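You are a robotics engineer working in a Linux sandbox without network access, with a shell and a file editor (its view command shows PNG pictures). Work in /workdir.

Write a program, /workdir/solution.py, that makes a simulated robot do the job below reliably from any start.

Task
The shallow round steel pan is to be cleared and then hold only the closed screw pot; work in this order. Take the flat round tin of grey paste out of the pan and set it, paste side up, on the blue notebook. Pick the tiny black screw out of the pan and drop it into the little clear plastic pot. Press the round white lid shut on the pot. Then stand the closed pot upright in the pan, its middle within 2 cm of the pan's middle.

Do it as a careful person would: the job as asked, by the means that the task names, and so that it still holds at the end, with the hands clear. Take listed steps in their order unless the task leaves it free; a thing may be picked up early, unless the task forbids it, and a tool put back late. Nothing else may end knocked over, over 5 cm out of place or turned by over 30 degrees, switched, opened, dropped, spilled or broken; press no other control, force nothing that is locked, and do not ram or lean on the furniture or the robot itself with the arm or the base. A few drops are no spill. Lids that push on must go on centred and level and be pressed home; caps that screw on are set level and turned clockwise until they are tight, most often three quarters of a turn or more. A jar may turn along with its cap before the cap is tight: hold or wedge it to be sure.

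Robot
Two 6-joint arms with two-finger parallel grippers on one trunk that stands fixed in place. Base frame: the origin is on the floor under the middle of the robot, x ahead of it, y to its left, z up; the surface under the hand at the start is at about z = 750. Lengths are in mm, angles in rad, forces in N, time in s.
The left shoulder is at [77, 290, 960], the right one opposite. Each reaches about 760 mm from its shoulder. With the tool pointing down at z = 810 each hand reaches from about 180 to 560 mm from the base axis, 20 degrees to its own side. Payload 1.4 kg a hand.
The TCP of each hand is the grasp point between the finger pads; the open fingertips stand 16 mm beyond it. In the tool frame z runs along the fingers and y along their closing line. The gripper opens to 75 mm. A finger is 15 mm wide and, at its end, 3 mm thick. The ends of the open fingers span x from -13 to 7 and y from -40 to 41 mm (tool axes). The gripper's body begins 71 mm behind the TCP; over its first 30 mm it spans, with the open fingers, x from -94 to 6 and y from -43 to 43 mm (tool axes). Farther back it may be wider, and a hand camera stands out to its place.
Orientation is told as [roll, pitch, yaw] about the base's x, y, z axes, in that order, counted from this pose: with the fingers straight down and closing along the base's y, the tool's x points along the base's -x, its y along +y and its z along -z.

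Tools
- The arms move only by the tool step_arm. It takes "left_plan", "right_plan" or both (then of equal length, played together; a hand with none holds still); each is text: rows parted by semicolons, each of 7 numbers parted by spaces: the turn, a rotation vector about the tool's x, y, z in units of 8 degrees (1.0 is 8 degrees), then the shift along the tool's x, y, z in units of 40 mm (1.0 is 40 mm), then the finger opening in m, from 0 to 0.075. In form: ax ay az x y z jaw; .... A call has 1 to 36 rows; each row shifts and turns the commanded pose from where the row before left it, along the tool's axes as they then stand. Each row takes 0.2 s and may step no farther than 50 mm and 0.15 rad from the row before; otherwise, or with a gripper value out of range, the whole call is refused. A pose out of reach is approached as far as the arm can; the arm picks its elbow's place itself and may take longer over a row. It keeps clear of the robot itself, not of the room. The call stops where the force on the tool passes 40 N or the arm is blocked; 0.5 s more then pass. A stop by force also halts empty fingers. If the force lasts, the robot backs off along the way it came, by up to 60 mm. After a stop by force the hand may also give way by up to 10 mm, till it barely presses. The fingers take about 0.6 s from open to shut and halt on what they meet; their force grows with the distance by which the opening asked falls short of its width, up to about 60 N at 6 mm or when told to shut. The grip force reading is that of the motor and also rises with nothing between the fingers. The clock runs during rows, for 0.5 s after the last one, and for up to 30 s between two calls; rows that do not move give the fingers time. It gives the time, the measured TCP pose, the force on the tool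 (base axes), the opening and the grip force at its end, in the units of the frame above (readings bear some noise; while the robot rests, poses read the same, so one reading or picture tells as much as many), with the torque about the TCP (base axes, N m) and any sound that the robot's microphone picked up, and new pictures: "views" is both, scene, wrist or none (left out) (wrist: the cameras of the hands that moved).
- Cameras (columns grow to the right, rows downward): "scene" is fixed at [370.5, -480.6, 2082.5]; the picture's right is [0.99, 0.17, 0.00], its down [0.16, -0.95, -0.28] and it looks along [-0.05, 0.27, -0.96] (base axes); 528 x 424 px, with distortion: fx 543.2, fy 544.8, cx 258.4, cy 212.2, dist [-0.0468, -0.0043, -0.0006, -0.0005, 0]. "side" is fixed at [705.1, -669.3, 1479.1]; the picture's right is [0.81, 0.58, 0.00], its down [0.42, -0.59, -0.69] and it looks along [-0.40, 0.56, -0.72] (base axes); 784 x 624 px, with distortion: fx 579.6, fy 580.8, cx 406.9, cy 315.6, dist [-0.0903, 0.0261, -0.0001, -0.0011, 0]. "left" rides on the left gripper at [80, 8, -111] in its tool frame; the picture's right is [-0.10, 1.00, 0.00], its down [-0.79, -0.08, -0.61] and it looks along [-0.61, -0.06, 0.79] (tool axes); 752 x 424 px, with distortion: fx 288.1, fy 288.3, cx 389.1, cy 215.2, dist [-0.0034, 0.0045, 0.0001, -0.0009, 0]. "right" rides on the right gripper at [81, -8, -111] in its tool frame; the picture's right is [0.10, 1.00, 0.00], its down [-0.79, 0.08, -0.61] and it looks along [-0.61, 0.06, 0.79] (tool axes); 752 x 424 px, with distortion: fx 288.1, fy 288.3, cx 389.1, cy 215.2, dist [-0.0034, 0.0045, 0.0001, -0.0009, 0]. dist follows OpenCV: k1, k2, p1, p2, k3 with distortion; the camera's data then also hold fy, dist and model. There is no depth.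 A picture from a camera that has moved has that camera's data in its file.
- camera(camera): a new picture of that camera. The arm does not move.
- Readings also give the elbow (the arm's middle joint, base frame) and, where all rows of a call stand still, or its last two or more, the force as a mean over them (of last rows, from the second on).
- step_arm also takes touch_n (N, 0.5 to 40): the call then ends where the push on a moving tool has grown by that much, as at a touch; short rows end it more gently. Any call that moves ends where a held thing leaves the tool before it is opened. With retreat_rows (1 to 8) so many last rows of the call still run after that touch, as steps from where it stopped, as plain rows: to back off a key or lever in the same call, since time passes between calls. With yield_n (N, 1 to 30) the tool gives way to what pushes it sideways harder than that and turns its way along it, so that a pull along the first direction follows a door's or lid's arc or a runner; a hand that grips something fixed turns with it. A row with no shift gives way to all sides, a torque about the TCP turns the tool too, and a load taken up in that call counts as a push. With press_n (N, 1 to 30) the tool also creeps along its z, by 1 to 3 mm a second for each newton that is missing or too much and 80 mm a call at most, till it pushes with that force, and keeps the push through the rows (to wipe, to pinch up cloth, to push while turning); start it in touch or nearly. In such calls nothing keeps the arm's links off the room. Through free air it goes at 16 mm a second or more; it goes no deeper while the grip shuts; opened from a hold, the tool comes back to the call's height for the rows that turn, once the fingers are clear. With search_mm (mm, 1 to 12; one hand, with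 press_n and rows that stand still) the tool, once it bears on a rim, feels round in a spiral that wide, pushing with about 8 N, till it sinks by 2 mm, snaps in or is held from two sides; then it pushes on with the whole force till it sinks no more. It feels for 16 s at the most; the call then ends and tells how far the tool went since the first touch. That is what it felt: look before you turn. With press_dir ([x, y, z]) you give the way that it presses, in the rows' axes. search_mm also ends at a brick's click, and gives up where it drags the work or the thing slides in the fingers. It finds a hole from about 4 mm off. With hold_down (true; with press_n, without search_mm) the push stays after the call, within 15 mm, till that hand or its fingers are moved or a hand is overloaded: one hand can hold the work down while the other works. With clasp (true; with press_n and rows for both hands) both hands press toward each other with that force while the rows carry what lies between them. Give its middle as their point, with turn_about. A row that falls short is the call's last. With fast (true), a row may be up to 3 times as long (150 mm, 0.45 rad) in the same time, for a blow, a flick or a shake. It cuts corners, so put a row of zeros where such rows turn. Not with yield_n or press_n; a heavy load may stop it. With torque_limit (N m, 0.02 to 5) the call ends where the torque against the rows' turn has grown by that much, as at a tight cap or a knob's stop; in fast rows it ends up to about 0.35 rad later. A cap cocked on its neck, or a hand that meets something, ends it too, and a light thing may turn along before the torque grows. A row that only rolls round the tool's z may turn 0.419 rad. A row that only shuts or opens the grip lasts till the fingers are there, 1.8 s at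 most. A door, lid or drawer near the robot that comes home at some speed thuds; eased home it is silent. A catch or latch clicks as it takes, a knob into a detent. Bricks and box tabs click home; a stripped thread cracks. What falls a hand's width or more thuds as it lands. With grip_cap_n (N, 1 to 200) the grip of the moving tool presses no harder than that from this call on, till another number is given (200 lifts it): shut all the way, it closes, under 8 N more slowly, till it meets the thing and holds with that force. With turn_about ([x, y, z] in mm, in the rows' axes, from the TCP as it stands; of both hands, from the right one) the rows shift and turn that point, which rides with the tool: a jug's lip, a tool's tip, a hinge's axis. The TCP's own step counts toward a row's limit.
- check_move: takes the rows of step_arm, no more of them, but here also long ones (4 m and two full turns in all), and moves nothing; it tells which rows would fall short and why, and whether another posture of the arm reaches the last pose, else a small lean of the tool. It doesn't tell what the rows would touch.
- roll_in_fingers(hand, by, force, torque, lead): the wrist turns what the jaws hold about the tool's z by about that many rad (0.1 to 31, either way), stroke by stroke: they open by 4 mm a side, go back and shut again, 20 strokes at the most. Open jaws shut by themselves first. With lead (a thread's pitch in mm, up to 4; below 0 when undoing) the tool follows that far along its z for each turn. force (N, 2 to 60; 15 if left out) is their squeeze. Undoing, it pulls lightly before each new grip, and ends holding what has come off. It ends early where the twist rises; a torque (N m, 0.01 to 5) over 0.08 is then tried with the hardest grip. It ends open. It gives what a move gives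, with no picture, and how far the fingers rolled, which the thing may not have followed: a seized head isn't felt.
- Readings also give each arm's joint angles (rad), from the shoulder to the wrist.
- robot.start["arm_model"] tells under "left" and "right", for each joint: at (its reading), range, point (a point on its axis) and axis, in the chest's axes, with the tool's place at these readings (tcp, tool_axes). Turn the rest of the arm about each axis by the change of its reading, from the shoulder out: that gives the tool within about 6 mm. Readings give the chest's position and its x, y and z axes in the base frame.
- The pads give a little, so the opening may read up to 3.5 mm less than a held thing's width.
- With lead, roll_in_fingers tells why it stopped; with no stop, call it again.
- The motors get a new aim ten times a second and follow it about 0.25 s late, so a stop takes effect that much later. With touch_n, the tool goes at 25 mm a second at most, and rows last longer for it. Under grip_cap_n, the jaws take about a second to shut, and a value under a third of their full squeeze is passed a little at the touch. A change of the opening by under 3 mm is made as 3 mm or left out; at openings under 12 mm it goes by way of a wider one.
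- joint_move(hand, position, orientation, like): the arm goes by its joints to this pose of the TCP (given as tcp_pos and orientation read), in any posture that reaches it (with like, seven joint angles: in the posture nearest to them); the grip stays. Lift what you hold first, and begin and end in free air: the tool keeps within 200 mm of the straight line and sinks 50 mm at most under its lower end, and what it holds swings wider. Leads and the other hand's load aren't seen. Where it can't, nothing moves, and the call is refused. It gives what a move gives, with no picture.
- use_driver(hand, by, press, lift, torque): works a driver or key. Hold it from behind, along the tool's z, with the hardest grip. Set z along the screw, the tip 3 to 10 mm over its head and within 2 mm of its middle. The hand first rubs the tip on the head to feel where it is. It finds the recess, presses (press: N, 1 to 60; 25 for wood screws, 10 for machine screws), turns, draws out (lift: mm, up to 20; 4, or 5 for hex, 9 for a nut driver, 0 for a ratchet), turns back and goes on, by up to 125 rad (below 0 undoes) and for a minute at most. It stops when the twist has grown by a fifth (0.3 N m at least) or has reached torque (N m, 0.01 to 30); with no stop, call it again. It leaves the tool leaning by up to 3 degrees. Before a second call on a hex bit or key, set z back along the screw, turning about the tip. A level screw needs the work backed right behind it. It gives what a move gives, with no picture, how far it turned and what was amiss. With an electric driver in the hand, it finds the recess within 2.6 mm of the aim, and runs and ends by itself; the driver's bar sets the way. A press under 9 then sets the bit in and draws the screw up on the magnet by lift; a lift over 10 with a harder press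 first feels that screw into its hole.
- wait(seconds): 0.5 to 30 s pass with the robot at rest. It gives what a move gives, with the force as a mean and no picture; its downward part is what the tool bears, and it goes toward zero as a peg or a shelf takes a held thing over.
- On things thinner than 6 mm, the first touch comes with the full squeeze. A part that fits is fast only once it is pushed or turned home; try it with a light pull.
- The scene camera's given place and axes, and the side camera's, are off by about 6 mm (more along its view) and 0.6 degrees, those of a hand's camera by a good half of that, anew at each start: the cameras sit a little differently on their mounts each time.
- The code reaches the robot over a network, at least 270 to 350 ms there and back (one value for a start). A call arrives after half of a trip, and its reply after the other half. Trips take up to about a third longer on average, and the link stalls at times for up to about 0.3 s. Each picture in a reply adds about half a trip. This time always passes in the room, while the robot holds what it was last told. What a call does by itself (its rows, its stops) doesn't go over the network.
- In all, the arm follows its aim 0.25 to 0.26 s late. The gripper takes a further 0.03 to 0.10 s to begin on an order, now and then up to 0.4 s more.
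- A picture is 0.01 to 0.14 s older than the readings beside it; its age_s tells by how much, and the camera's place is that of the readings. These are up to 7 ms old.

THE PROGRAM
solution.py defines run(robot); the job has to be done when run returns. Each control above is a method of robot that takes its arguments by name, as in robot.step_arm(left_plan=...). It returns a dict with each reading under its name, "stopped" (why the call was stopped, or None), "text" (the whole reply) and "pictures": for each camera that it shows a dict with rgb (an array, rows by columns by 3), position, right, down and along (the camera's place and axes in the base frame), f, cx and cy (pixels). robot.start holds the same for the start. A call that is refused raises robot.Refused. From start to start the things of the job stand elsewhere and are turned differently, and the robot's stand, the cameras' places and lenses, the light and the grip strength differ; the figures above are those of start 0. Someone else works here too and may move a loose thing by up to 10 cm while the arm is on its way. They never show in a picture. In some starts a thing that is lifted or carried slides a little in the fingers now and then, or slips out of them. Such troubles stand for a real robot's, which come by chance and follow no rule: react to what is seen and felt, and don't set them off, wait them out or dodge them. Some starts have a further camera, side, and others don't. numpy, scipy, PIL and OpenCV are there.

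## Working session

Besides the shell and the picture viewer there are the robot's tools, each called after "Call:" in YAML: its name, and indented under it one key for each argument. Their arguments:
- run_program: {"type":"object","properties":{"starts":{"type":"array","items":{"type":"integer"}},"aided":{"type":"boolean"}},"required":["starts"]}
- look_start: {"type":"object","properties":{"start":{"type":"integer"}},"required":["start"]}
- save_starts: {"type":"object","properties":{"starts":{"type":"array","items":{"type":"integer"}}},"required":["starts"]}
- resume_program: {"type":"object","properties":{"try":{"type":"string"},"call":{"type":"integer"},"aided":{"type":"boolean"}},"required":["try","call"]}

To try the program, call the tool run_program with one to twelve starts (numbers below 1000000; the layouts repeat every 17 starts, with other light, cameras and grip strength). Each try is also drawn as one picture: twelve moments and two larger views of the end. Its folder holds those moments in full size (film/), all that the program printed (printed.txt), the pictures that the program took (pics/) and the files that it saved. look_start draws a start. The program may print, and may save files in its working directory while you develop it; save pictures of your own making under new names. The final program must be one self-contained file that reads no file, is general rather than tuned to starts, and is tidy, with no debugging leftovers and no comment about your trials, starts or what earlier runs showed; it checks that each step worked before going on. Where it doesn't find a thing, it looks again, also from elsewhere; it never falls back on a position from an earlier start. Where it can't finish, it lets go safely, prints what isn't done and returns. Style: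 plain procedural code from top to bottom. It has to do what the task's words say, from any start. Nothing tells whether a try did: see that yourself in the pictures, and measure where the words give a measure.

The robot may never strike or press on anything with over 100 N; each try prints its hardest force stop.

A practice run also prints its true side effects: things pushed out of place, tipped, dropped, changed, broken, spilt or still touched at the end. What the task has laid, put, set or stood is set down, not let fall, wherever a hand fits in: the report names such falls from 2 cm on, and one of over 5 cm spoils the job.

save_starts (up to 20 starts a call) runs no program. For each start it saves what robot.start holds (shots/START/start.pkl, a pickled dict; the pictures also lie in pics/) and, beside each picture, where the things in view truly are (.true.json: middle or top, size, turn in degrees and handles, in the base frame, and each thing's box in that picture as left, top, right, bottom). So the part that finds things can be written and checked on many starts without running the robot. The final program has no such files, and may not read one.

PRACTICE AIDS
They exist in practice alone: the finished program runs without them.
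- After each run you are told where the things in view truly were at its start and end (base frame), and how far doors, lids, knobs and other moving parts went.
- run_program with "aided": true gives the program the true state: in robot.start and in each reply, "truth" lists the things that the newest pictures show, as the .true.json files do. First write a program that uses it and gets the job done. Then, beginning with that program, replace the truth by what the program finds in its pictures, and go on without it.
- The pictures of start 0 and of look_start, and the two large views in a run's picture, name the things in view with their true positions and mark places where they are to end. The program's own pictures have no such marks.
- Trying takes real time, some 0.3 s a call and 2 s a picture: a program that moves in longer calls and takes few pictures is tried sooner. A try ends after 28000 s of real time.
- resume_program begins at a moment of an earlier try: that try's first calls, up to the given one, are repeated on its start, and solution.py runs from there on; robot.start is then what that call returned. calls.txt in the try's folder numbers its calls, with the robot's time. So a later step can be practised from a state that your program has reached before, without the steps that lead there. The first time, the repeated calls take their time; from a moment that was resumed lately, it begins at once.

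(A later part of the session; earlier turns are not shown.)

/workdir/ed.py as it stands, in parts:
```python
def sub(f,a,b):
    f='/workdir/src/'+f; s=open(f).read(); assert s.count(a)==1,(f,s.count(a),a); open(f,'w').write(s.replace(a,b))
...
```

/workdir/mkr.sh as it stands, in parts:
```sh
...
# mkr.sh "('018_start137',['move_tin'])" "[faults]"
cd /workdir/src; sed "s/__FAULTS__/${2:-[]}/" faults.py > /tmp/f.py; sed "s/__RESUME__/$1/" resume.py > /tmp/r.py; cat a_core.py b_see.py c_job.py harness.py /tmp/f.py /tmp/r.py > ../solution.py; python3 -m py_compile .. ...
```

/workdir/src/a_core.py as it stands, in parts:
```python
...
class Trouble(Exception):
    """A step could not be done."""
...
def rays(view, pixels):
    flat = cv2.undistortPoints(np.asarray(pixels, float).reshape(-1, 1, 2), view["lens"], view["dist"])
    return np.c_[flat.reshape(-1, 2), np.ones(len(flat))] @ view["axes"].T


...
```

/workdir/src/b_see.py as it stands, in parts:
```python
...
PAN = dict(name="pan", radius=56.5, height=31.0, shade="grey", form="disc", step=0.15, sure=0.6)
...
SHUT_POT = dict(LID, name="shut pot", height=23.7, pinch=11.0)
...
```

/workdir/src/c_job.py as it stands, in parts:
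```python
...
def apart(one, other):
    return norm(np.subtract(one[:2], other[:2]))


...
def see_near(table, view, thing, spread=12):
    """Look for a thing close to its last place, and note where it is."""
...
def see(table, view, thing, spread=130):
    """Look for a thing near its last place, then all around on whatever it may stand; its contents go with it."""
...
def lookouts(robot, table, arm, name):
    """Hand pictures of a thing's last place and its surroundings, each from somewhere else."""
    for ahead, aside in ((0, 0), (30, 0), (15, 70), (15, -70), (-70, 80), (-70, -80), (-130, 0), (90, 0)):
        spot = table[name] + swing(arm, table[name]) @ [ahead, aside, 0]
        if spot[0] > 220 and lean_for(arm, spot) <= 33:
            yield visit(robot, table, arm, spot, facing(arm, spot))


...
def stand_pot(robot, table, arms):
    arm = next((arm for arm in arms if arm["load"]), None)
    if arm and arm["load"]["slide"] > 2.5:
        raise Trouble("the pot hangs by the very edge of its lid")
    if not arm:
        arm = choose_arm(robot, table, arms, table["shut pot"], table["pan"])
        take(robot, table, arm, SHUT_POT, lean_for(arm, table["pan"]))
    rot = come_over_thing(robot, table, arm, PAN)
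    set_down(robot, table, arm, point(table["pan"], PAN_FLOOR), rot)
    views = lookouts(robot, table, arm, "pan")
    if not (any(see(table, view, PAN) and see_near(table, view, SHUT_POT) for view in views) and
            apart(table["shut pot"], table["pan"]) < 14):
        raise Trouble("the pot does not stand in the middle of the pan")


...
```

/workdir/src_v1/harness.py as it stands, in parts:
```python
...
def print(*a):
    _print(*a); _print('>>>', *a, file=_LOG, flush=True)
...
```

```bash
cd /workdir && cat src/a_core.py
```

```text
"""Clear the steel pan, shut the screw into its pot and stand the pot in the pan.

The motor readings are centimetres and degrees away from the true pose of a hand, so every hand
picture is placed on a map of the table top by the grain of the wood and the pattern of the cloth.
The things and the fingertips are measured in those pictures. Lengths are in mm.
"""
import cv2
import numpy as np

TABLE = 750.0
MAP_X, MAP_Y = (170, 780), (-540, 640)
UP = np.array([0.0, 0.0, 1.0])
TOOL_DOWN = np.diag([-1.0, 1.0, -1.0])
JOINTS = [0, 1, 3, 4, 5, 6]
SIDE = {"left": 1, "right": -1}
TIP, CORNER = 17.0, 6.0  # the fingers end this far beyond the TCP, and this far to each side of it
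FRICTION = np.array([0.005, 0.016, -0.010, 0.007, 0.007, 0.007])  # play of each joint, rad


class Trouble(Exception):
    """A step could not be done."""


# ---------------------------------------------------------------- geometry

def turn(vector):
    return cv2.Rodrigues(np.asarray(vector, float))[0]


def turn_of(matrix):
    return cv2.Rodrigues(np.asarray(matrix, float))[0].ravel()


def norm(vector):
    return float(np.linalg.norm(vector))


def rotation_of(roll, pitch, yaw):
    return turn([0, 0, yaw]) @ turn([0, pitch, 0]) @ turn([roll, 0, 0]) @ TOOL_DOWN


def attitude(heading, lean):
    """Tool axes for a heading and a forward lean in degrees; the closing line stays level."""
    return rotation_of(0.0, -np.radians(lean), np.radians(heading))


def lean_of(rot):
    return -np.degrees(np.arcsin(rot[2, 0]))


def point(xy, z):
    return np.array([xy[0], xy[1], z], float)


# ---------------------------------------------------------------- arm model

def new_arm(start, hand):
    model = start["arm_model"][hand]
    chest, origin = turn(turn_of(np.array(start["chest axes"]).T)), np.array(start["chest position"])
    axes = np.array(model["axis"])[JOINTS] @ chest.T
    limits = np.array(model["range"])[JOINTS] + [0.04, -0.04]
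    limits[2, 0] = 0.55  # never a stretched elbow
    arm = {"hand": hand, "at": np.array(model["at"])[JOINTS], "limits": limits,
           "points": np.array(model["point"])[JOINTS] @ chest.T + origin,
           "axes": axes / np.linalg.norm(axes, axis=1)[:, None],
           "tcp": chest @ model["tcp"] + origin,
           "tool": turn(turn_of(chest @ np.array(model["tool_axes"]).T)),
           "bias": np.zeros(6), "sense": np.zeros(6), "mount": np.zeros(3), "error": (np.zeros(3), np.zeros(3)),
           "placed": False, "ready": False, "parked": False, "adrift": False, "snapped": False,
           "jaw": 75.0, "load": None}
    take_reading(arm, start)
    (pos, rot), arm["aim"] = arm["read"], arm["q"]
    view = new_view(start["pictures"][hand])
    arm["camera"] = (rot.T @ (view["centre"] - pos), rot.T @ view["axes"])
    return arm


def forward(arm, q):
    """Position, axes and Jacobian of the tool at the joint angles q."""
    rot, shift, points, axes = np.eye(3), np.zeros(3), [], []
    for origin, axis, angle in zip(arm["points"], arm["axes"], q - arm["at"]):
        points.append(rot @ origin + shift)
        axes.append(rot @ axis)
        step = turn(axis * angle)
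        shift, rot = shift + rot @ (origin - step @ origin), rot @ step
    pos, axes = rot @ arm["tcp"] + shift, np.array(axes)
    return pos, rot @ arm["tool"], np.vstack([np.cross(axes, pos - points).T, axes.T])


def inverse(arm, pos, rot, q, slack=0.0):
    """Joint angles nearest to a pose, and how far they miss it; the lean gives way first."""
    low, high = arm["limits"][:, 0] + slack, arm["limits"][:, 1] - slack
    weight = np.array([1, 1, 1, 60, 60, 60.0])
    for _ in range(40):
        here, axes, jacobian = forward(arm, q)
        miss = weight * np.r_[pos - here, turn_of(rot @ axes.T)]
        jacobian = jacobian * weight[:, None]
        for _ in range(3):
            step = np.linalg.solve(jacobian.T @ jacobian + 30 * np.eye(6), jacobian.T @ miss)
            barred = ((q <= low) & (step < 0)) | ((q >= high) & (step > 0))
            if not barred.any():
                break
            jacobian[:, barred] = 0
        q = np.clip(q + step * min(1.0, 0.3 / max(np.abs(step).max(), 1e-9)), low, high)
        if np.abs(step).max() < 2e-5:
            break
    return q, norm(miss)


def take_reading(arm, reply):
    hand = arm["hand"]
    arm["read"] = (np.array(reply[hand + "_tcp_pos"]), rotation_of(*reply[hand + "_orientation"]))
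    arm["q"] = inverse(arm, *arm["read"], np.array(reply[hand + "_joint angles"])[JOINTS], -0.3)[0]
    arm["gap"] = reply[hand + "_finger_gap"]
    arm["snapped"] |= any(sound in str(reply.get("heard")) for sound in ("snap", "click"))


def swing(arm, pos):
    """Axes of the upright plane in which the arm reaches for pos."""
    out = pos - arm["points"][0]
    return turn([0, 0, np.arctan2(out[1], out[0])])


def to_true(arm, pos, rot):
    """Where the hand truly is at a read pose, by the error that its last picture showed."""
    plane = swing(arm, pos)
    return pos + plane @ arm["error"][0], turn(plane @ arm["error"][1]) @ rot


def to_read(arm, pos, rot):
    plane = swing(arm, pos - swing(arm, pos) @ arm["error"][0])
    return pos - plane @ arm["error"][0], turn(-plane @ arm["error"][1]) @ rot


def pose(arm):
    return to_true(arm, *arm["read"])


def tip_offset(rot):
    """From the TCP to the middle between the fingertips, at the height of their lowest corner."""
    return rot[:, 2] * TIP - UP * CORNER * abs(rot[2, 0])


def tips(arm):
    pos, rot = pose(arm)
    return pos + tip_offset(rot)


# ---------------------------------------------------------------- motion

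def row(before, after, jaw):
    spin = np.degrees(turn_of(before[1].T @ after[1])) / 8
    shift = before[1].T @ (after[0] - before[0]) / 40
    return " ".join("%.5f" % v for v in (*spin, *shift, jaw / 1000))


def play(robot, arm, aims, **options):
    """Lead the arm through a list of joint aims."""
    steps = [arm["aim"]]
    for aim in aims:
        (here, axes, _), (pos, rot, _) = forward(arm, steps[-1]), forward(arm, aim)
        parts = 1 + int(max(norm(pos - here) / 44, norm(turn_of(rot @ axes.T)) / 0.13))
        arm["sense"] = np.where(np.abs(aim - steps[-1]) > 1e-4, np.sign(aim - steps[-1]), arm["sense"])
        steps += list(np.linspace(steps[-1], aim, parts + 1)[1:])
    for first in range(0, len(steps) - 1, 36):
        part = steps[first:first + 37]
        poses = [forward(arm, q)[:2] for q in part]
        rows = [row(before, after, arm["jaw"]) for before, after in zip(poses, poses[1:])]
        reply = robot.step_arm(**{arm["hand"] + "_plan": "; ".join(rows)}, views="none", **options)
        take_reading(arm, reply)
        stopped = reply["stopped"] or ("out of reach" if "out of reach" in reply["text"] else None)
        arm["adrift"] |= bool(stopped) or "press_n" in options
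        arm["aim"] = arm["q"] + arm["bias"] if arm["adrift"] else part[-1]
        if stopped:
            raise Trouble("the %s arm stopped: %s" % (arm["hand"], stopped))


def way_to(arm, tip, rot, stride):
    """Joint angles along the straight way that takes the fingertips to a true place."""
    here, axes = arm["read"]
    pos, rot = to_read(arm, np.asarray(tip, float) - tip_offset(rot), rot)
    spin = turn_of(rot @ axes.T)
    count = int(np.ceil(max(norm(pos - here) / stride, norm(spin) / 0.08, 3)))
    way = [arm["q"]]
    for share in np.arange(1, count + 1) / count:
        way.append(inverse(arm, here + share * (pos - here), turn(share * spin) @ axes, way[-1])[0])
    return np.array(way)


def led(arm, way):
    """Aims for a way, in which each moving joint is led by as much as its friction holds it back."""
    leads = arm["bias"] + np.abs(FRICTION) * 0.8 * np.tanh(np.diff(way, axis=0) / 0.0005)
    take_up = np.linspace(arm["aim"], way[0] + leads[0], 4)[1:]
    return [*take_up, *(way[1:] + leads), way[-1] + leads[-1]]


def move(robot, arm, tip, rot, stride=25.0):
    """Take the fingertips straight to a place."""
    play(robot, arm, led(arm, way_to(arm, tip, rot, stride)))


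def move_exactly(robot, arm, tip, rot, stride=25.0):
    """Move, then let a dying to and fro shake off the friction; what is left over is sag."""
    way = way_to(arm, tip, rot, stride)
    middle = way[-1] + arm["bias"]
    shaking = [middle + FRICTION * (2 - k / 4) * (-1) ** k for k in range(8) for _ in range(2)]
    play(robot, arm, led(arm, way) + shaking + [middle])
    if arm["adrift"]:
        arm["aim"], arm["adrift"] = arm["q"] + arm["bias"], False
    else:
        arm["bias"] = np.clip(arm["bias"] + 0.6 * (way[-1] - arm["q"]), -0.05, 0.05)


def tip_jacobian(arm):
    jacobian = forward(arm, arm["q"])[2]
    return np.vstack([jacobian[:3] + np.cross(jacobian[3:].T, tip_offset(pose(arm)[1])).T, jacobian[3:]])


def inch(robot, arm, tip, rot):
    """A short slow move with as few of the heavy joints as will do, for they stick the most."""
    axes, lever = pose(arm)[1], tip_jacobian(arm) * np.repeat([1, 12], 3)[:, None]
    miss = np.r_[tip - tips(arm), 12 * turn_of(rot @ axes.T)]
    for joints in ([3, 4], [1, 3, 4], [0, 1, 3, 4, 5], [0, 1, 2, 3, 4, 5]):
        need = np.zeros(6)
        need[joints] = np.linalg.lstsq(lever[:, joints], miss, rcond=None)[0]
        left = miss - lever @ need
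        if abs(left[2]) < 0.9 and norm(left[3:]) < 12 * np.radians(2.0):
            break
    if np.abs(need).max() > 0.15:
        move(robot, arm, tip, rot, 5.0)
    else:
        play(robot, arm, led(arm, np.linspace(arm["q"], arm["q"] + need, 4 + int(norm(miss[:3]) / 3))))


def nudge(robot, arm, shift):
    """Shift the fingertips sideways by the wrist alone, rather too little than too much."""
    need = np.zeros(6)
    need[3:5] = np.linalg.solve(tip_jacobian(arm)[:2, 3:5], shift[:2])
    need[np.abs(need) < 0.0012] = 0
    turning_back = need * arm["sense"] < 0
    play(robot, arm, np.linspace(arm["aim"], arm["aim"] + 0.8 * need + 0.004 * np.sign(need) * turning_back, 5)[1:])


def sink(robot, arm, depth):
    """Lower the fingertips on the shoulder's arc: moved by one joint alone, they cannot stray."""
    need = np.zeros(6)
    need[1] = -depth / tip_jacobian(arm)[2, 1]
    turning_back = need * arm["sense"] < 0
    play(robot, arm, np.linspace(arm["aim"], arm["aim"] + need + FRICTION * turning_back, 7)[1:])


def grip(robot, arm, jaw, **options):
    arm["jaw"] = jaw
    play(robot, arm, [arm["aim"]] * 4, **options)


# ---------------------------------------------------------------- cameras

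def new_view(picture):
    return {"rgb": picture["rgb"], "centre": np.array(picture["position"], float),
            "axes": turn(turn_of(np.array([picture["right"], picture["down"], picture["along"]]).T)),
            "lens": np.array([[picture["f"], 0, picture["cx"]],
                              [0, picture.get("fy", picture["f"]), picture["cy"]], [0, 0, 1.0]]),
            "dist": np.array(picture.get("dist", np.zeros(5)), float),
            "free": np.ones(picture["rgb"].shape[:2], np.uint8)}


def project(view, points):
    """Pixels of points; those behind the camera or far to its side land outside the picture."""
    local = ((np.asarray(points) - view["centre"]) @ view["axes"]).astype(np.float32)
    depth = np.maximum(local[..., 2], 1e-3)
    x, y = local[..., 0] / depth, local[..., 1] / depth
    k1, k2, p1, p2, k3 = view["dist"].tolist()
    r2 = np.minimum(x * x + y * y, 3.0)
    bend = 1 + r2 * (k1 + r2 * (k2 + r2 * k3))
    x, y = np.clip(x, -9, 9), np.clip(y, -9, 9)
    (fx, _, cx), (_, fy, cy) = view["lens"][:2].tolist()
    return np.stack([fx * (x * bend + 2 * p1 * x * y + p2 * (r2 + 2 * x * x)) + cx,
                     fy * (y * bend + 2 * p2 * x * y + p1 * (r2 + 2 * y * y)) + cy], -1)


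def rays(view, pixels):
    flat = cv2.undistortPoints(np.asarray(pixels, float).reshape(-1, 1, 2), view["lens"], view["dist"])
    return np.c_[flat.reshape(-1, 2), np.ones(len(flat))] @ view["axes"].T


def sample(image, pixels):
    return cv2.remap(image, pixels[..., 0], pixels[..., 1], cv2.INTER_LINEAR)


def level_grid(xs, ys, z):
    x, y = np.meshgrid(xs, ys, indexing="ij")
    return np.stack([x, y, np.full(x.shape, z)], -1)


def blur(image, sigma, mask=None):
    if mask is None:
        return cv2.GaussianBlur(image, (0, 0), sigma)
    return blur(image * mask, sigma) / np.maximum(blur(mask, sigma), 1e-3)


def hide(view, points):
    cv2.fillConvexPoly(view["free"], cv2.convexHull(project(view, points).astype(np.int32)), 0)


def hide_gripper(view, arm):
    """Mark the parts of a hand picture that the gripper itself fills."""
    pos, rot = arm["read"]
    finger = np.array([(9, -2, 19), (9, 5, 19), (-8, -2, 18), (12, 25, -45), (12, 28, -70), (12, 9, -92),
                       (12, -2, -92), (-60, -2, -55)]) + [0, arm["gap"] / 2, 0]
    body = np.array([(x, y, z) for y in (-38, 38) for x, z in ((18, -69), (22, -105))])
    for shape in (finger, finger * [1, -1, 1], body):
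        hide(view, (shape + arm["mount"]) @ rot.T + pos)


# ---------------------------------------------------------------- map of the table top

def read_table(view):
    """Add to a view which of its pixels show bare wood or cloth, and their brightness."""
    red, green, blue = cv2.split(blur(view["rgb"].astype(np.float32), 1.2))
    bare = (red > 1.12 * blue + 4) & (red > 1.02 * green) & (view["free"] > 0)
    bare &= red > 0.45 * (np.median(red[bare]) if bare.any() else 255)
    view["bare"] = cv2.erode(bare.astype(np.uint8), np.ones((5, 5), np.uint8), borderValue=0)
    view["light"] = blur(np.log(view["rgb"][..., :2].sum(2, dtype=np.float32) + 20), 0.7)


def grain(view, cell=1.0, border=0):
    """The pattern of the table top as seen from above, and how much each place of it counts."""
    grid = level_grid(*(np.arange(low - border, high + border, cell) for low, high in (MAP_X, MAP_Y)), TABLE)
    pixels = project(view, grid)
    depth = (grid - view["centre"]) @ view["axes"][:, 2]
    coarse = (depth ** 2 / view["lens"][0, 0] / (view["centre"][2] - TABLE)).astype(np.float32)
    mask = ((sample(view["bare"], pixels) > 0) & (coarse < 3.5)).astype(np.float32)
    light = sample(view["light"], pixels)
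    return (blur(light, 1.0, mask) - blur(light, 4.0, mask)) * mask, mask / np.maximum(coarse, 0.8) ** 4


def map_scale(table):
    """How much larger than life the map is, by the pan's size in it."""
    return float(np.median(table["scales"]))


def add_to_map(table, view):
    pattern, weight = grain(view)
    table["sum"] = table.get("sum", 0) + pattern * weight
    table["weight"] = table.get("weight", 0) + weight


def match_patches(table, view, reach, half=16, stride=18):
    """Rays of the view, the places of the map that they meet and how well each place is pinned."""
    pattern, weight = grain(view)
    known = table["sum"] / np.maximum(table["weight"], 1e-9)
    cover = cv2.blur(((weight > 0) & (table["weight"] > 0)).astype(np.float32), (2 * half + 1,) * 2)
    edge, found = half + reach, []
    for i in range(edge, pattern.shape[0] - edge, stride):
        for j in range(edge, pattern.shape[1] - edge, stride):
            if cover[i, j] < 0.85 or weight[i, j] == 0:
                continue
            score = cv2.matchTemplate(known[i - edge:i + edge + 1, j - edge:j + edge + 1],
                                      pattern[i - half:i + half + 1, j - half:j + half + 1], cv2.TM_CCOEFF_NORMED)
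            a, b = np.unravel_index(score.argmax(), score.shape)
            if score[a, b] < 0.5 or min(a, b) == 0 or max(a, b) == 2 * reach:
                continue
            s = score[a - 1:a + 2, b - 1:b + 2].astype(float)
            twist = (s[2, 2] + s[0, 0] - s[0, 2] - s[2, 0]) / 4
            sharp, ways = np.linalg.eigh([[2 * s[1, 1] - s[2, 1] - s[0, 1], -twist],
                                          [-twist, 2 * s[1, 1] - s[1, 2] - s[1, 0]]])
            sharp = np.maximum(sharp, 0)
            fine = ways @ np.clip(ways.T @ [s[2, 1] - s[0, 1], s[1, 2] - s[1, 0]] / 2 / (sharp + 1e-3), -1, 1)
            pin = (ways * np.sqrt(np.maximum(sharp - 0.1 * sharp[1], 0) * 25 / (1.05 - s[1, 1]))).T
            seen = np.array([MAP_X[0] + i, MAP_Y[0] + j])
            found.append(np.r_[(point(seen, TABLE) - view["centre"]) @ view["axes"],
                               seen + [a - reach, b - reach] + fine, pin.ravel() * min(weight[i, j], 1) ** 0.25])
    found = np.array(found).reshape(-1, 9)
    return found[:, :3], found[:, 3:5], found[:, 5:].reshape(-1, 2, 2)


def fit_view(view, matches, guess, reach):
    """Move the camera till its rays meet their places. Returns how many of them do."""
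    local, places, pins = matches
    for step in range(12):
        ray = local @ view["axes"].T
        ray *= ((TABLE - view["centre"][2]) / ray[:, 2])[:, None]
        miss = np.einsum("nij,nj->ni", pins, (view["centre"] + ray)[:, :2] - places)
        slide = np.zeros((len(ray), 2, 3))
        slide[:, 0, 0] = slide[:, 1, 1] = 1
        slide[:, :, 2] = -ray[:, :2] / ray[:, 2:]
        size = np.linalg.norm(miss, axis=1)
        trust = 1 / (1 + (size / max(1.5, 2 * reach * 0.7 ** step)) ** 2)
        jacobian = pins @ np.concatenate([slide, np.cross(ray[:, None], slide)], 2)
        jacobian = (jacobian * trust[:, None, None]).reshape(-1, 6)
        stiff = np.repeat([1 / 6.0, 1 / 0.02], 3) ** 2
        off = np.r_[view["centre"] - guess[0], turn_of(view["axes"] @ guess[1].T)]
        change = np.linalg.solve(jacobian.T @ jacobian + np.diag(stiff),
                                 -jacobian.T @ (miss * trust[:, None]).ravel() - stiff * off)
        view["centre"], view["axes"] = view["centre"] + change[:3], turn(change[3:]) @ view["axes"]
    return int((size < 1.2).sum())


def place_roughly(table, view, pivot):
    """Try every likely lean and shift of the camera against the overhead picture."""
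    known, best = np.tanh(12 * grain(table["scene"], 4.0, 40)[0]), (-1.0,)
    centre, axes = view["centre"], view["axes"]
    for spin in np.radians(np.mgrid[-9:10:3, -9:10:3, -6:7:3].reshape(3, -1).T):
        view["centre"], view["axes"] = pivot + turn(spin) @ (centre - pivot), turn(spin) @ axes
        seen = np.tanh(12 * grain(view, 4.0)[0])
        score = cv2.matchTemplate(known, seen, cv2.TM_CCORR) / max(norm(seen), 1.0)
        if score.max() > best[0]:
            shift = 4.0 * np.array(np.unravel_index(score.argmax(), score.shape)) - 40
            best = (score.max(), view["centre"] + point(shift, 0), view["axes"])
    view["centre"], view["axes"] = best[1:]


def likeness(table, view):
    """How well the whole of a view agrees with the map, up to 1; the cloth's pattern repeats in places."""
    pattern, weight = grain(view)
    both = (weight > 0) & (table["weight"] > 0)
    seen, known = np.tanh(25 * pattern[both]), np.tanh(25 * table["sum"][both] / table["weight"][both])
    return float(seen @ known / max(norm(seen) * norm(known), 1e-9))


def look(robot, table, arm):
    """A hand picture with the camera's true place; it also renews the arm's error."""
    view = new_view(robot.camera(camera=arm["hand"])["pictures"][arm["hand"]])
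    offset, aim = arm["camera"]
    rot = view["axes"] @ aim.T
    pos = view["centre"] - rot @ offset
    arm["read"], offset = (pos, rot), (offset - arm["mount"]) * map_scale(table)
    hide_gripper(view, arm)
    read_table(view)
    true_pos, true_rot = pose(arm)
    expected = (true_pos + true_rot @ offset, true_rot @ aim)
    for rough in (False, True) if arm["placed"] else (True,):
        view["centre"], view["axes"] = expected
        if rough:
            place_roughly(table, view, true_pos)
        for reach in (26, 8, 4):
            matches = match_patches(table, view, reach)
            agree = fit_view(view, matches, (view["centre"], view["axes"]), reach)
        most_agree = agree >= max(35, 0.4 * len(matches[0]))
        view["placed"] = agree >= 25 and likeness(table, view) > (0.46 if most_agree else 0.7)
        if view["placed"]:
            plane, true_rot = swing(arm, pos), view["axes"] @ aim.T
            arm["error"] = (plane.T @ (view["centre"] - true_rot @ offset - pos), plane.T @ turn_of(true_rot @ rot.T))
            arm["placed"] = True
            add_to_map(table, view)
            return view
    view["centre"], view["axes"] = expected
    return view
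```

```bash
cd /workdir && python3 - <<'EOF'
from ed import sub
sub('c_job.py','''    views = lookouts(robot, table, arm, "pan")
    if not (any(see(table, view, PAN) and see_near(table, view, SHUT_POT) for view in views) and
            apart(table["shut pot"], table["pan"]) < 14):
        raise Trouble("the pot does not stand in the middle of the pan")
''','''    for view in islice(lookouts(robot, table, arm, "pan"), 4):  # from farther off, a tipped pot looks upright
        if see(table, view, PAN) and see_near(table, view, SHUT_POT) and apart(table["shut pot"], table["pan"]) < 14:
            return
    raise Trouble("the pot does not stand in the middle of the pan")
''')
sub('a_core.py','''import cv2
import numpy as np
''','''from itertools import islice

import cv2
import numpy as np
''')
EOF
./mk.sh a_core.py b_see.py c_job.py; wc -l solution.py; awk 'length>120' solution.py; grep -n "truth\|open(\|imwrite\|harness\|FAULT\|print(" solution.py; python3 -m pyflakes solution.py 2>&1 | head; grep -n "def rays\|rays(" solution.py
```

```text
1139 solution.py
1131:            print("While %s: %s." % (steps[0][1], trouble))
1138:            print("While drawing back: %s." % trouble)
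1139:    print("Not done: %s." % ", ".join(words for _, words in steps) if steps else "The job is done.")
python3.13: No module named pyflakes
284:def rays(view, pixels):
```

```bash
cd /workdir && python3 - <<'EOF'
import ast,re
src=open('solution.py').read()
t=ast.parse(src)
names=[n.name for n in t.body if isinstance(n,(ast.FunctionDef,ast.ClassDef))]
for n in t.body:
    if isinstance(n,ast.Assign):
        for x in ast.walk(n.targets[0]):
            if isinstance(x,ast.Name): names.append(x.id)
for n in names:
    c=len(re.findall(r'\b'+n+r'\b',src))
    if c<2: print('unused',n)
# unused params / locals
for f in ast.walk(t):
    if isinstance(f,ast.FunctionDef):
        loads={x.id for x in ast.walk(f) if isinstance(x,ast.Name) and isinstance(x.ctx,ast.Load)}
        stores={x.id for x in ast.walk(f) if isinstance(x,ast.Name) and isinstance(x.ctx,ast.Store)}|{a.arg for a in f.args.args}
        u=stores-loads-{'_'}
        if u: print(f.name,u)
EOF
grep -n "rays(" src/harness.py src/faults.py
```

```text
unused run
```

```bash
cd /workdir && python3 - <<'EOF'
from ed import sub
sub('a_core.py','''def rays(view, pixels):
    flat = cv2.undistortPoints(np.asarray(pixels, float).reshape(-1, 1, 2), view["lens"], view["dist"])
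    return np.c_[flat.reshape(-1, 2), np.ones(len(flat))] @ view["axes"].T


''','')
EOF
./mk.sh a_core.py b_see.py c_job.py; python3 - <<'EOF'
import ast,re,builtins
src=open('/workdir/solution.py').read()
t=ast.parse(src)
names=[n.name for n in t.body if isinstance(n,(ast.FunctionDef,ast.ClassDef))]
for n in t.body:
    if isinstance(n,ast.Assign):
        for x in ast.walk(n.targets[0]):
            if isinstance(x,ast.Name): names.append(x.id)
loads={x.id for x in ast.walk(t) if isinstance(x,ast.Name) and isinstance(x.ctx,ast.Load)}
stores={x.id for x in ast.walk(t) if isinstance(x,ast.Name) and isinstance(x.ctx,ast.Store)}|{a.arg for f in ast.walk(t) if isinstance(f,ast.arguments) for a in f.args+([f.vararg] if f.vararg else [])+([f.kwarg] if f.kwarg else [])}|{f.name for f in ast.walk(t) if isinstance(f,ast.FunctionDef)}
print('unused',[n for n in names if n not in loads])
print('undefined',[n for n in loads if n not in stores and n not in names and not hasattr(builtins,n)])
EOF
cp solution.py solution_final_a.py
```

```text
unused ['run']
undefined ['np', 'cv2', 'islice', 'trouble']
```

Call:
run_program:
  starts: [174,175,176,177,178,179,180,181,182,183,184,185]

```text
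start 174: the program ran to its end; ended at 358 s after 145 calls; force stops 0; side effects: none; picture: runs/026_start174/film.png
truly, at the start (base frame, mm): thermal paste tin middle [450.0, 3.0, 766.0], turned 90.0 degrees; notebook middle [430.0, -174.0, 757.0], turned 92.0 degrees; screw pot middle [529.0, 238.0, 761.0], turned 35.0 degrees; parts dish top [450.0, 20.0, 760.0], turned 90.0 degrees; screw pot lid middle [370.0, 140.0, 754.0], turned 90.0 degrees; steel parts dish middle [450.0, 20.0, 766.0], turned 90.0 degrees; paste spreader middle [610.0, -82.0, 754.0], turned 94.0 degrees
truly, at the end (base frame, mm): thermal paste tin middle [429.0, -172.0, 769.0], turned 42.0 degrees; notebook middle [431.0, -175.0, 757.0], turned 92.0 degrees; screw pot middle [450.0, 20.0, 771.0], turned 7.0 degrees; parts dish top [450.0, 20.0, 761.0], turned 90.0 degrees; cleaning cloth middle [615.0, -342.0, 751.0], its own corners [[695.0, -381.0, 751.0], [694.0, -381.0, 752.0], [535.0, -377.0, 752.0], [536.0, -378.0, 751.0]], 54% lying open; test button middle [640.0, 562.0, 785.0], slid to -0.0 (shut 0.0, open 2.0)
truly, parts that move: test button slides from 0 (shut) to 2 (open) mm: -0 at the start, -0 to -0 on the way, -0 at the end; erase button slides from 0 (shut) to 2 (open) mm: -0 at the start, -0 to -0 on the way, -0 at the end
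The job is done.

start 175: the program ran to its end; ended at 367 s after 140 calls; force stops 0; side effects: none; picture: runs/026_start175/film.png
truly, at the start (base frame, mm): thermal paste tin middle [500.0, 53.0, 766.0], turned 90.0 degrees; notebook middle [460.0, -205.0, 756.0], turned 78.0 degrees; screw pot middle [466.0, 297.0, 761.0], turned 84.0 degrees; parts dish top [500.0, 70.0, 760.0], turned 90.0 degrees; screw pot lid middle [420.0, 190.0, 754.0], turned 90.0 degrees; steel parts dish middle [500.0, 70.0, 766.0], turned 90.0 degrees; paste spreader middle [660.0, -32.0, 754.0], turned 94.0 degrees
truly, at the end (base frame, mm): thermal paste tin middle [459.0, -204.0, 769.0], turned 38.0 degrees; notebook middle [460.0, -205.0, 756.0], turned 78.0 degrees; screw pot middle [500.0, 71.0, 771.0], turned 53.0 degrees; parts dish top [500.0, 70.0, 761.0], turned 90.0 degrees; screw pot lid middle [500.0, 71.0, 781.0], turned 78.0 degrees
truly, parts that move: test button slides from 0 (shut) to 2 (open) mm: -0 at the start, -0 to -0 on the way, -0 at the end; erase button slides from 0 (shut) to 2 (open) mm: -0 at the start, -0 to -0 on the way, -0 at the end
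The job is done.

start 176: the program ran to its end; ended at 282 s after 111 calls; force stops 0; side effects: none; picture: runs/026_start176/film.png
truly, at the start (base frame, mm): thermal paste tin middle [500.0, 3.0, 766.0], turned 90.0 degrees; notebook middle [420.0, -182.0, 756.0], turned -102.0 degrees; screw pot middle [481.0, 178.0, 761.0], turned -119.0 degrees; parts dish top [500.0, 20.0, 760.0], turned 90.0 degrees; screw pot lid middle [420.0, 140.0, 754.0], turned 90.0 degrees; steel parts dish middle [500.0, 20.0, 766.0], turned 90.0 degrees; paste spreader middle [660.0, -83.0, 754.0], turned 94.0 degrees
truly, at the end (base frame, mm): thermal paste tin middle [418.0, -183.0, 769.0], turned 44.0 degrees; notebook middle [420.0, -182.0, 756.0], turned -102.0 degrees; screw pot middle [501.0, 19.0, 771.0], turned -136.0 degrees; parts dish top [500.0, 20.0, 761.0], turned 90.0 degrees
The job is done.

start 177: the program ran to its end; ended at 280 s after 108 calls; force stops 0; side effects: none; picture: runs/026_start177/film.png
truly, at the start (base frame, mm): thermal paste tin middle [450.0, 53.0, 766.0], turned 90.0 degrees; notebook middle [333.0, -190.0, 756.0], turned -140.0 degrees; screw pot middle [442.0, 242.0, 761.0], turned -156.0 degrees; parts dish top [450.0, 70.0, 760.0], turned 90.0 degrees; screw pot lid middle [370.0, 190.0, 754.0], turned 90.0 degrees; steel parts dish middle [450.0, 70.0, 766.0], turned 90.0 degrees; paste spreader middle [610.0, -32.0, 754.0], turned 94.0 degrees; laptop charging plug middle [685.0, 289.0, 755.0], turned -180.0 degrees; cleaning cloth middle [615.0, -292.0, 751.0], its own corners [[695.0, -331.0, 751.0], [694.0, -331.0, 752.0], [535.0, -327.0, 752.0], [536.0, -328.0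, 751.0]], 54% lying open
truly, at the end (base frame, mm): thermal paste tin middle [329.0, -191.0, 769.0], turned 41.0 degrees; notebook middle [333.0, -190.0, 756.0], turned -140.0 degrees; screw pot middle [448.0, 69.0, 771.0], turned -178.0 degrees; parts dish top [450.0, 68.0, 761.0], turned 89.0 degrees; screw pot lid middle [449.0, 68.0, 781.0], turned 78.0 degrees; cleaning cloth middle [615.0, -292.0, 751.0], its own corners [[695.0, -331.0, 751.0], [694.0, -331.0, 752.0], [535.0, -327.0, 752.0], [536.0, -328.0, 751.0]], 54% lying open; steel parts dish middle [450.0, 68.0, 766.0], turned 89.0 degrees; test button middle [640.0, 612.0, 785.0], slid to -0.0 (shut 0.0, open 2.0)
truly, parts that move: test button slides from 0 (shut) to 2 (open) mm: -0 at the start, -0 to -0 on the way, -0 at the end; erase button slides from 0 (shut) to 2 (open) mm: -0 at the start, -0 to -0 on the way, -0 at the end
The job is done.

start 178: the program ran to its end; ended at 362 s after 143 calls; force stops 0; side effects: none; picture: runs/026_start178/film.png
truly, at the start (base frame, mm): thermal paste tin middle [500.0, 3.0, 766.0], turned 90.0 degrees; notebook middle [430.0, -187.0, 756.0], turned 69.0 degrees; screw pot middle [480.0, 240.0, 761.0], turned -52.0 degrees; parts dish top [500.0, 20.0, 760.0], turned 90.0 degrees; screw pot lid middle [420.0, 140.0, 754.0], turned 90.0 degrees; steel parts dish middle [500.0, 20.0, 766.0], turned 90.0 degrees; paste spreader middle [660.0, -83.0, 754.0], turned 94.0 degrees
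truly, at the end (base frame, mm): thermal paste tin middle [433.0, -184.0, 769.0], turned 41.0 degrees; notebook middle [430.0, -187.0, 756.0], turned 70.0 degrees; screw pot middle [500.0, 20.0, 771.0], turned -76.0 degrees; parts dish top [500.0, 20.0, 761.0], turned 90.0 degrees; cleaning cloth middle [665.0, -342.0, 751.0], its own corners [[745.0, -381.0, 751.0], [743.0, -381.0, 752.0], [585.0, -377.0, 752.0], [586.0, -378.0, 751.0]], 54% lying open
truly, parts that move: test button slides from 0 (shut) to 2 (open) mm: -0 at the start, -0 to -0 on the way, -0 at the end; erase button slides from 0 (shut) to 2 (open) mm: -0 at the start, -0 to -0 on the way, -0 at the end
The job is done.

start 179: the program ran to its end; ended at 313 s after 123 calls; force stops 0; side effects: none; picture: runs/026_start179/film.png
truly, at the start (base frame, mm): thermal paste tin middle [450.0, 3.0, 766.0], turned 90.0 degrees; notebook middle [393.0, -265.0, 756.0], turned -48.0 degrees; screw pot middle [438.0, 131.0, 761.0], turned -119.0 degrees; parts dish top [450.0, 20.0, 760.0], turned 90.0 degrees; screw pot lid middle [370.0, 140.0, 754.0], turned 90.0 degrees; steel parts dish middle [450.0, 20.0, 766.0], turned 90.0 degrees; paste spreader middle [610.0, -82.0, 754.0], turned 94.0 degrees; cleaning cloth middle [615.0, -342.0, 751.0], its own corners [[695.0, -381.0, 751.0], [694.0, -381.0, 752.0], [535.0, -377.0, 752.0], [536.0, -378.0, 751.0]], 54% lying open; laptop charging plug middle [685.0, 239.0, 755.0], turned -180.0 degrees
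truly, at the end (base frame, mm): thermal paste tin middle [396.0, -266.0, 769.0], turned 28.0 degrees; notebook middle [393.0, -265.0, 756.0], turned -48.0 degrees; screw pot middle [449.0, 21.0, 771.0], turned -130.0 degrees; parts dish top [450.0, 20.0, 761.0], turned 90.0 degrees; cleaning cloth middle [615.0, -342.0, 751.0], its own corners [[695.0, -381.0, 751.0], [694.0, -381.0, 752.0], [535.0, -377.0, 752.0], [536.0, -378.0, 751.0]], 54% lying open; test button middle [640.0, 562.0, 785.0], slid to -0.0 (shut 0.0, open 2.0); drive tester middle [625.0, 625.0, 768.0], turned 90.0 degrees
truly, parts that move: test button slides from 0 (shut) to 2 (open) mm: -0 at the start, -0 to -0 on the way, -0 at the end; erase button slides from 0 (shut) to 2 (open) mm: -0 at the start, -0 to -0 on the way, -0 at the end
The job is done.

start 180: the program ran to its end; ended at 300 s after 123 calls; force stops 0; side effects: none; picture: runs/026_start180/film.png
truly, at the start (base frame, mm): thermal paste tin middle [400.0, -47.0, 766.0], turned 90.0 degrees; notebook middle [350.0, -280.0, 756.0], turned 70.0 degrees; screw pot middle [323.0, 194.0, 761.0], turned 95.0 degrees; parts dish top [400.0, -30.0, 760.0], turned 90.0 degrees; screw pot lid middle [320.0, 90.0, 754.0], turned 90.0 degrees; steel parts dish middle [400.0, -30.0, 766.0], turned 90.0 degrees; cleaning cloth middle [565.0, -392.0, 751.0], its own corners [[645.0, -431.0, 751.0], [644.0, -431.0, 752.0], [485.0, -427.0, 752.0], [486.0, -428.0, 751.0]], 54% lying open; laptop charging plug middle [635.0, 189.0, 755.0], turned -180.0 degrees; paste spreader middle [560.0, -132.0, 754.0], turned 94.0 degrees
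truly, at the end (base frame, mm): thermal paste tin middle [346.0, -277.0, 769.0], turned 27.0 degrees; notebook middle [350.0, -280.0, 756.0], turned 70.0 degrees; screw pot middle [399.0, -29.0, 771.0], turned 74.0 degrees; parts dish top [400.0, -30.0, 761.0], turned 90.0 degrees; cleaning cloth middle [565.0, -392.0, 751.0], its own corners [[645.0, -431.0, 751.0], [644.0, -431.0, 752.0], [485.0, -427.0, 752.0], [486.0, -428.0, 751.0]], 54% lying open; test button middle [590.0, 512.0, 785.0], slid to -0.0 (shut 0.0, open 2.0); drive tester middle [575.0, 575.0, 768.0], turned 90.0 degrees; erase button middle [614.0, 512.0, 785.0], slid to -0.0 (shut 0.0, open 2.0); charger lead middle [620.0, 399.0, 753.0]
truly, parts that move: test button slides from 0 (shut) to 2 (open) mm: -0 at the start, -0 to -0 on the way, -0 at the end; erase button slides from 0 (shut) to 2 (open) mm: -0 at the start, -0 to -0 on the way, -0 at the end
The job is done.

start 181: the program ran to its end; ended at 315 s after 133 calls; force stops 0; side effects: none; picture: runs/026_start181/film.png
truly, at the start (base frame, mm): thermal paste tin middle [450.0, 3.0, 766.0], turned 90.0 degrees; notebook middle [330.0, -229.0, 756.0], turned 6.0 degrees; screw pot middle [437.0, 193.0, 761.0], turned -119.0 degrees; parts dish top [450.0, 20.0, 760.0], turned 90.0 degrees; screw pot lid middle [370.0, 140.0, 754.0], turned 90.0 degrees; steel parts dish middle [450.0, 20.0, 766.0], turned 90.0 degrees; paste spreader middle [610.0, -83.0, 754.0], turned 94.0 degrees; laptop charging plug middle [685.0, 239.0, 755.0], turned -180.0 degrees
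truly, at the end (base frame, mm): thermal paste tin middle [330.0, -230.0, 769.0], turned 37.0 degrees; notebook middle [330.0, -229.0, 756.0], turned 6.0 degrees; screw pot middle [452.0, 19.0, 771.0], turned -139.0 degrees; parts dish top [450.0, 20.0, 761.0], turned 90.0 degrees; cleaning cloth middle [615.0, -342.0, 751.0], its own corners [[695.0, -381.0, 751.0], [693.0, -381.0, 752.0], [535.0, -377.0, 752.0], [536.0, -378.0, 751.0]], 54% lying open; test button middle [640.0, 562.0, 785.0], slid to -0.0 (shut 0.0, open 2.0); drive tester middle [625.0, 625.0, 768.0], turned 90.0 degrees; erase button middle [664.0, 562.0, 785.0], slid to -0.0 (shut 0.0, open 2.0); charger lead middle [671.0, 448.0, 753.0]
truly, parts that move: test button slides from 0 (shut) to 2 (open) mm: -0 at the start, -0 to -0 on the way, -0 at the end; erase button slides from 0 (shut) to 2 (open) mm: -0 at the start, -0 to -0 on the way, -0 at the end
The job is done.

start 182: the program ran to its end; ended at 339 s after 136 calls; force stops 0; side effects: none; picture: runs/026_start182/film.png
truly, at the start (base frame, mm): thermal paste tin middle [450.0, 53.0, 766.0], turned 90.0 degrees; notebook middle [367.0, -164.0, 756.0], turned 50.0 degrees; screw pot middle [471.0, 331.0, 761.0], turned -144.0 degrees; parts dish top [450.0, 70.0, 760.0], turned 90.0 degrees; screw pot lid middle [370.0, 190.0, 754.0], turned 90.0 degrees; steel parts dish middle [450.0, 70.0, 766.0], turned 90.0 degrees; paste spreader middle [610.0, -32.0, 754.0], turned 94.0 degrees
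truly, at the end (base frame, mm): thermal paste tin middle [369.0, -161.0, 769.0], turned 42.0 degrees; notebook middle [367.0, -164.0, 756.0], turned 50.0 degrees; screw pot middle [452.0, 69.0, 771.0], turned -179.0 degrees; parts dish top [450.0, 70.0, 761.0], turned 90.0 degrees; cleaning cloth middle [615.0, -292.0, 751.0], its own corners [[695.0, -331.0, 751.0], [694.0, -331.0, 752.0], [535.0, -327.0, 752.0], [536.0, -328.0, 751.0]], 54% lying open
truly, parts that move: test button slides from 0 (shut) to 2 (open) mm: -0 at the start, -0 to -0 on the way, -0 at the end; erase button slides from 0 (shut) to 2 (open) mm: -0 at the start, -0 to -0 on the way, -0 at the end
The job is done.

start 183: the program ran to its end; ended at 285 s after 109 calls; force stops 0; side effects: none; picture: runs/026_start183/film.png
truly, at the start (base frame, mm): thermal paste tin middle [400.0, 53.0, 766.0], turned 90.0 degrees; notebook middle [340.0, -134.0, 756.0], turned -101.0 degrees; screw pot middle [468.0, 189.0, 761.0], turned -120.0 degrees; parts dish top [400.0, 70.0, 760.0], turned 90.0 degrees; screw pot lid middle [320.0, 190.0, 754.0], turned 90.0 degrees; steel parts dish middle [400.0, 70.0, 766.0], turned 90.0 degrees; paste spreader middle [560.0, -32.0, 754.0], turned 94.0 degrees; laptop charging plug middle [635.0, 289.0, 755.0], turned -180.0 degrees; charger lead middle [620.0, 499.0, 753.0]; cleaning cloth middle [565.0, -292.0, 751.0], its own corners [[645.0, -331.0, 751.0], [644.0, -331.0, 752.0], [485.0, -327.0, 752.0], [486.0, -328.0, 751.0]], 54% lying open
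truly, at the end (base frame, mm): thermal paste tin middle [340.0, -136.0, 769.0], turned 44.0 degrees; notebook middle [340.0, -134.0, 756.0], turned -101.0 degrees; screw pot middle [400.0, 71.0, 771.0], turned -139.0 degrees; parts dish top [400.0, 70.0, 761.0], turned 90.0 degrees; cleaning cloth middle [565.0, -292.0, 751.0], its own corners [[645.0, -331.0, 751.0], [644.0, -331.0, 752.0], [485.0, -327.0, 752.0], [486.0, -328.0, 751.0]], 54% lying open; charger lead middle [620.0, 499.0, 753.0]; screw pot lid middle [400.0, 71.0, 781.0], turned 78.0 degrees; steel parts dish middle [400.0, 70.0, 766.0], turned 90.0 degrees; laptop charging plug middle [635.0, 289.0, 755.0], turned -180.0 degrees
truly, parts that move: test button slides from 0 (shut) to 2 (open) mm: -0 at the start, -0 to -0 on the way, -0 at the end; erase button slides from 0 (shut) to 2 (open) mm: -0 at the start, -0 to -0 on the way, -0 at the end
The job is done.

start 184: the program ran to its end; ended at 343 s after 147 calls; force stops 0; side effects: none; picture: runs/026_start184/film.png
truly, at the start (base frame, mm): thermal paste tin middle [450.0, 3.0, 766.0], turned 90.0 degrees; notebook middle [370.0, -266.0, 756.0], turned -59.0 degrees; screw pot middle [497.0, 162.0, 761.0], turned 106.0 degrees; parts dish top [450.0, 20.0, 760.0], turned 90.0 degrees; screw pot lid middle [370.0, 140.0, 754.0], turned 90.0 degrees; steel parts dish middle [450.0, 20.0, 766.0], turned 90.0 degrees; paste spreader middle [610.0, -82.0, 754.0], turned 94.0 degrees; laptop charging plug middle [685.0, 239.0, 755.0], turned -180.0 degrees
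truly, at the end (base frame, mm): thermal paste tin middle [373.0, -268.0, 769.0], turned 30.0 degrees; notebook middle [370.0, -266.0, 756.0], turned -59.0 degrees; screw pot middle [452.0, 19.0, 771.0], turned 88.0 degrees; parts dish top [450.0, 20.0, 761.0], turned 90.0 degrees; cleaning cloth middle [615.0, -342.0, 751.0], its own corners [[695.0, -381.0, 751.0], [694.0, -381.0, 752.0], [535.0, -377.0, 752.0], [536.0, -378.0, 751.0]], 54% lying open
truly, parts that move: test button slides from 0 (shut) to 2 (open) mm: -0 at the start, -0 to -0 on the way, -0 at the end
The job is done.

start 185: the program ran to its end; ended at 361 s after 139 calls; force stops 0; side effects: none; picture: runs/026_start185/film.png
truly, at the start (base frame, mm): thermal paste tin middle [400.0, 3.0, 766.0], turned 90.0 degrees; notebook middle [400.0, -195.0, 757.0], turned 104.0 degrees; screw pot middle [464.0, 245.0, 761.0], turned 114.0 degrees; parts dish top [400.0, 20.0, 760.0], turned 90.0 degrees; screw pot lid middle [320.0, 140.0, 754.0], turned 90.0 degrees; steel parts dish middle [400.0, 20.0, 766.0], turned 90.0 degrees; paste spreader middle [560.0, -82.0, 754.0], turned 94.0 degrees; laptop charging plug middle [635.0, 239.0, 755.0], turned -180.0 degrees; cleaning cloth middle [565.0, -342.0, 751.0], its own corners [[645.0, -381.0, 751.0], [644.0, -381.0, 752.0], [485.0, -377.0, 752.0], [486.0, -378.0, 751.0]], 54% lying open; charger lead middle [620.0, 449.0, 753.0]; DVD drive middle [718.0, -15.0, 764.0], turned 94.0 degrees
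truly, at the end (base frame, mm): thermal paste tin middle [401.0, -189.0, 769.0], turned 37.0 degrees; notebook middle [400.0, -195.0, 757.0], turned 104.0 degrees; screw pot middle [400.0, 20.0, 771.0], turned 83.0 degrees; parts dish top [400.0, 20.0, 761.0], turned 90.0 degrees; cleaning cloth middle [565.0, -342.0, 751.0], its own corners [[645.0, -381.0, 751.0], [644.0, -381.0, 752.0], [485.0, -377.0, 752.0], [486.0, -378.0, 751.0]], 54% lying open; charger lead middle [620.0, 449.0, 753.0]; drive tester middle [575.0, 625.0, 768.0], turned 90.0 degrees
truly, parts that move: test button slides from 0 (shut) to 2 (open) mm: -0 at the start, -0 to -0 on the way, -0 at the end; erase button slides from 0 (shut) to 2 (open) mm: -0 at the start, -0 to -0 on the way, -0 at the end
While standing the pot in the pan: the pot hangs by the very edge of its lid.
The job is done.
```

```bash
cd /workdir && cmp solution.py solution_final_a.py && echo same && ls runs/026_start185 runs/026_start185/film && ls runs/026_start185/pics | tail -5 && tail -30 runs/026_start185/calls.txt | cut -c1-200
```

```text
same
runs/026_start185:
calls.txt
film
film.png
pics
printed.txt
solution.py

runs/026_start185/film:
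00_0s.png
01_12s.png
02_45s.png
03_68s.png
04_86s.png
05_109s.png
06_137s.png
07_164s.png
08_205s.png
09_245s.png
10_306s.png
11_361s.png
162_left.png
164_left.json
164_left.png
170_left.json
170_left.png
110 283.7 s step_arm
111 287.1 s step_arm
112 287.4 s camera
113 295.4 s step_arm
114 295.8 s camera
115 302.1 s step_arm
116 302.5 s camera
117 306.2 s step_arm
118 306.6 s camera
119 310.7 s step_arm
120 311.0 s camera
121 314.0 s step_arm
122 314.3 s camera
123 318.0 s step_arm
124 326.1 s step_arm
125 327.3 s step_arm
126 327.7 s camera
127 331.9 s step_arm
128 332.2 s camera
129 334.5 s step_arm
130 334.8 s camera
131 338.3 s step_arm
132 338.6 s camera
133 341.9 s step_arm
134 344.9 s step_arm
135 347.4 s step_arm
136 353.2 s step_arm
137 353.6 s camera
138 356.4 s step_arm
139 360.7 s step_arm
```

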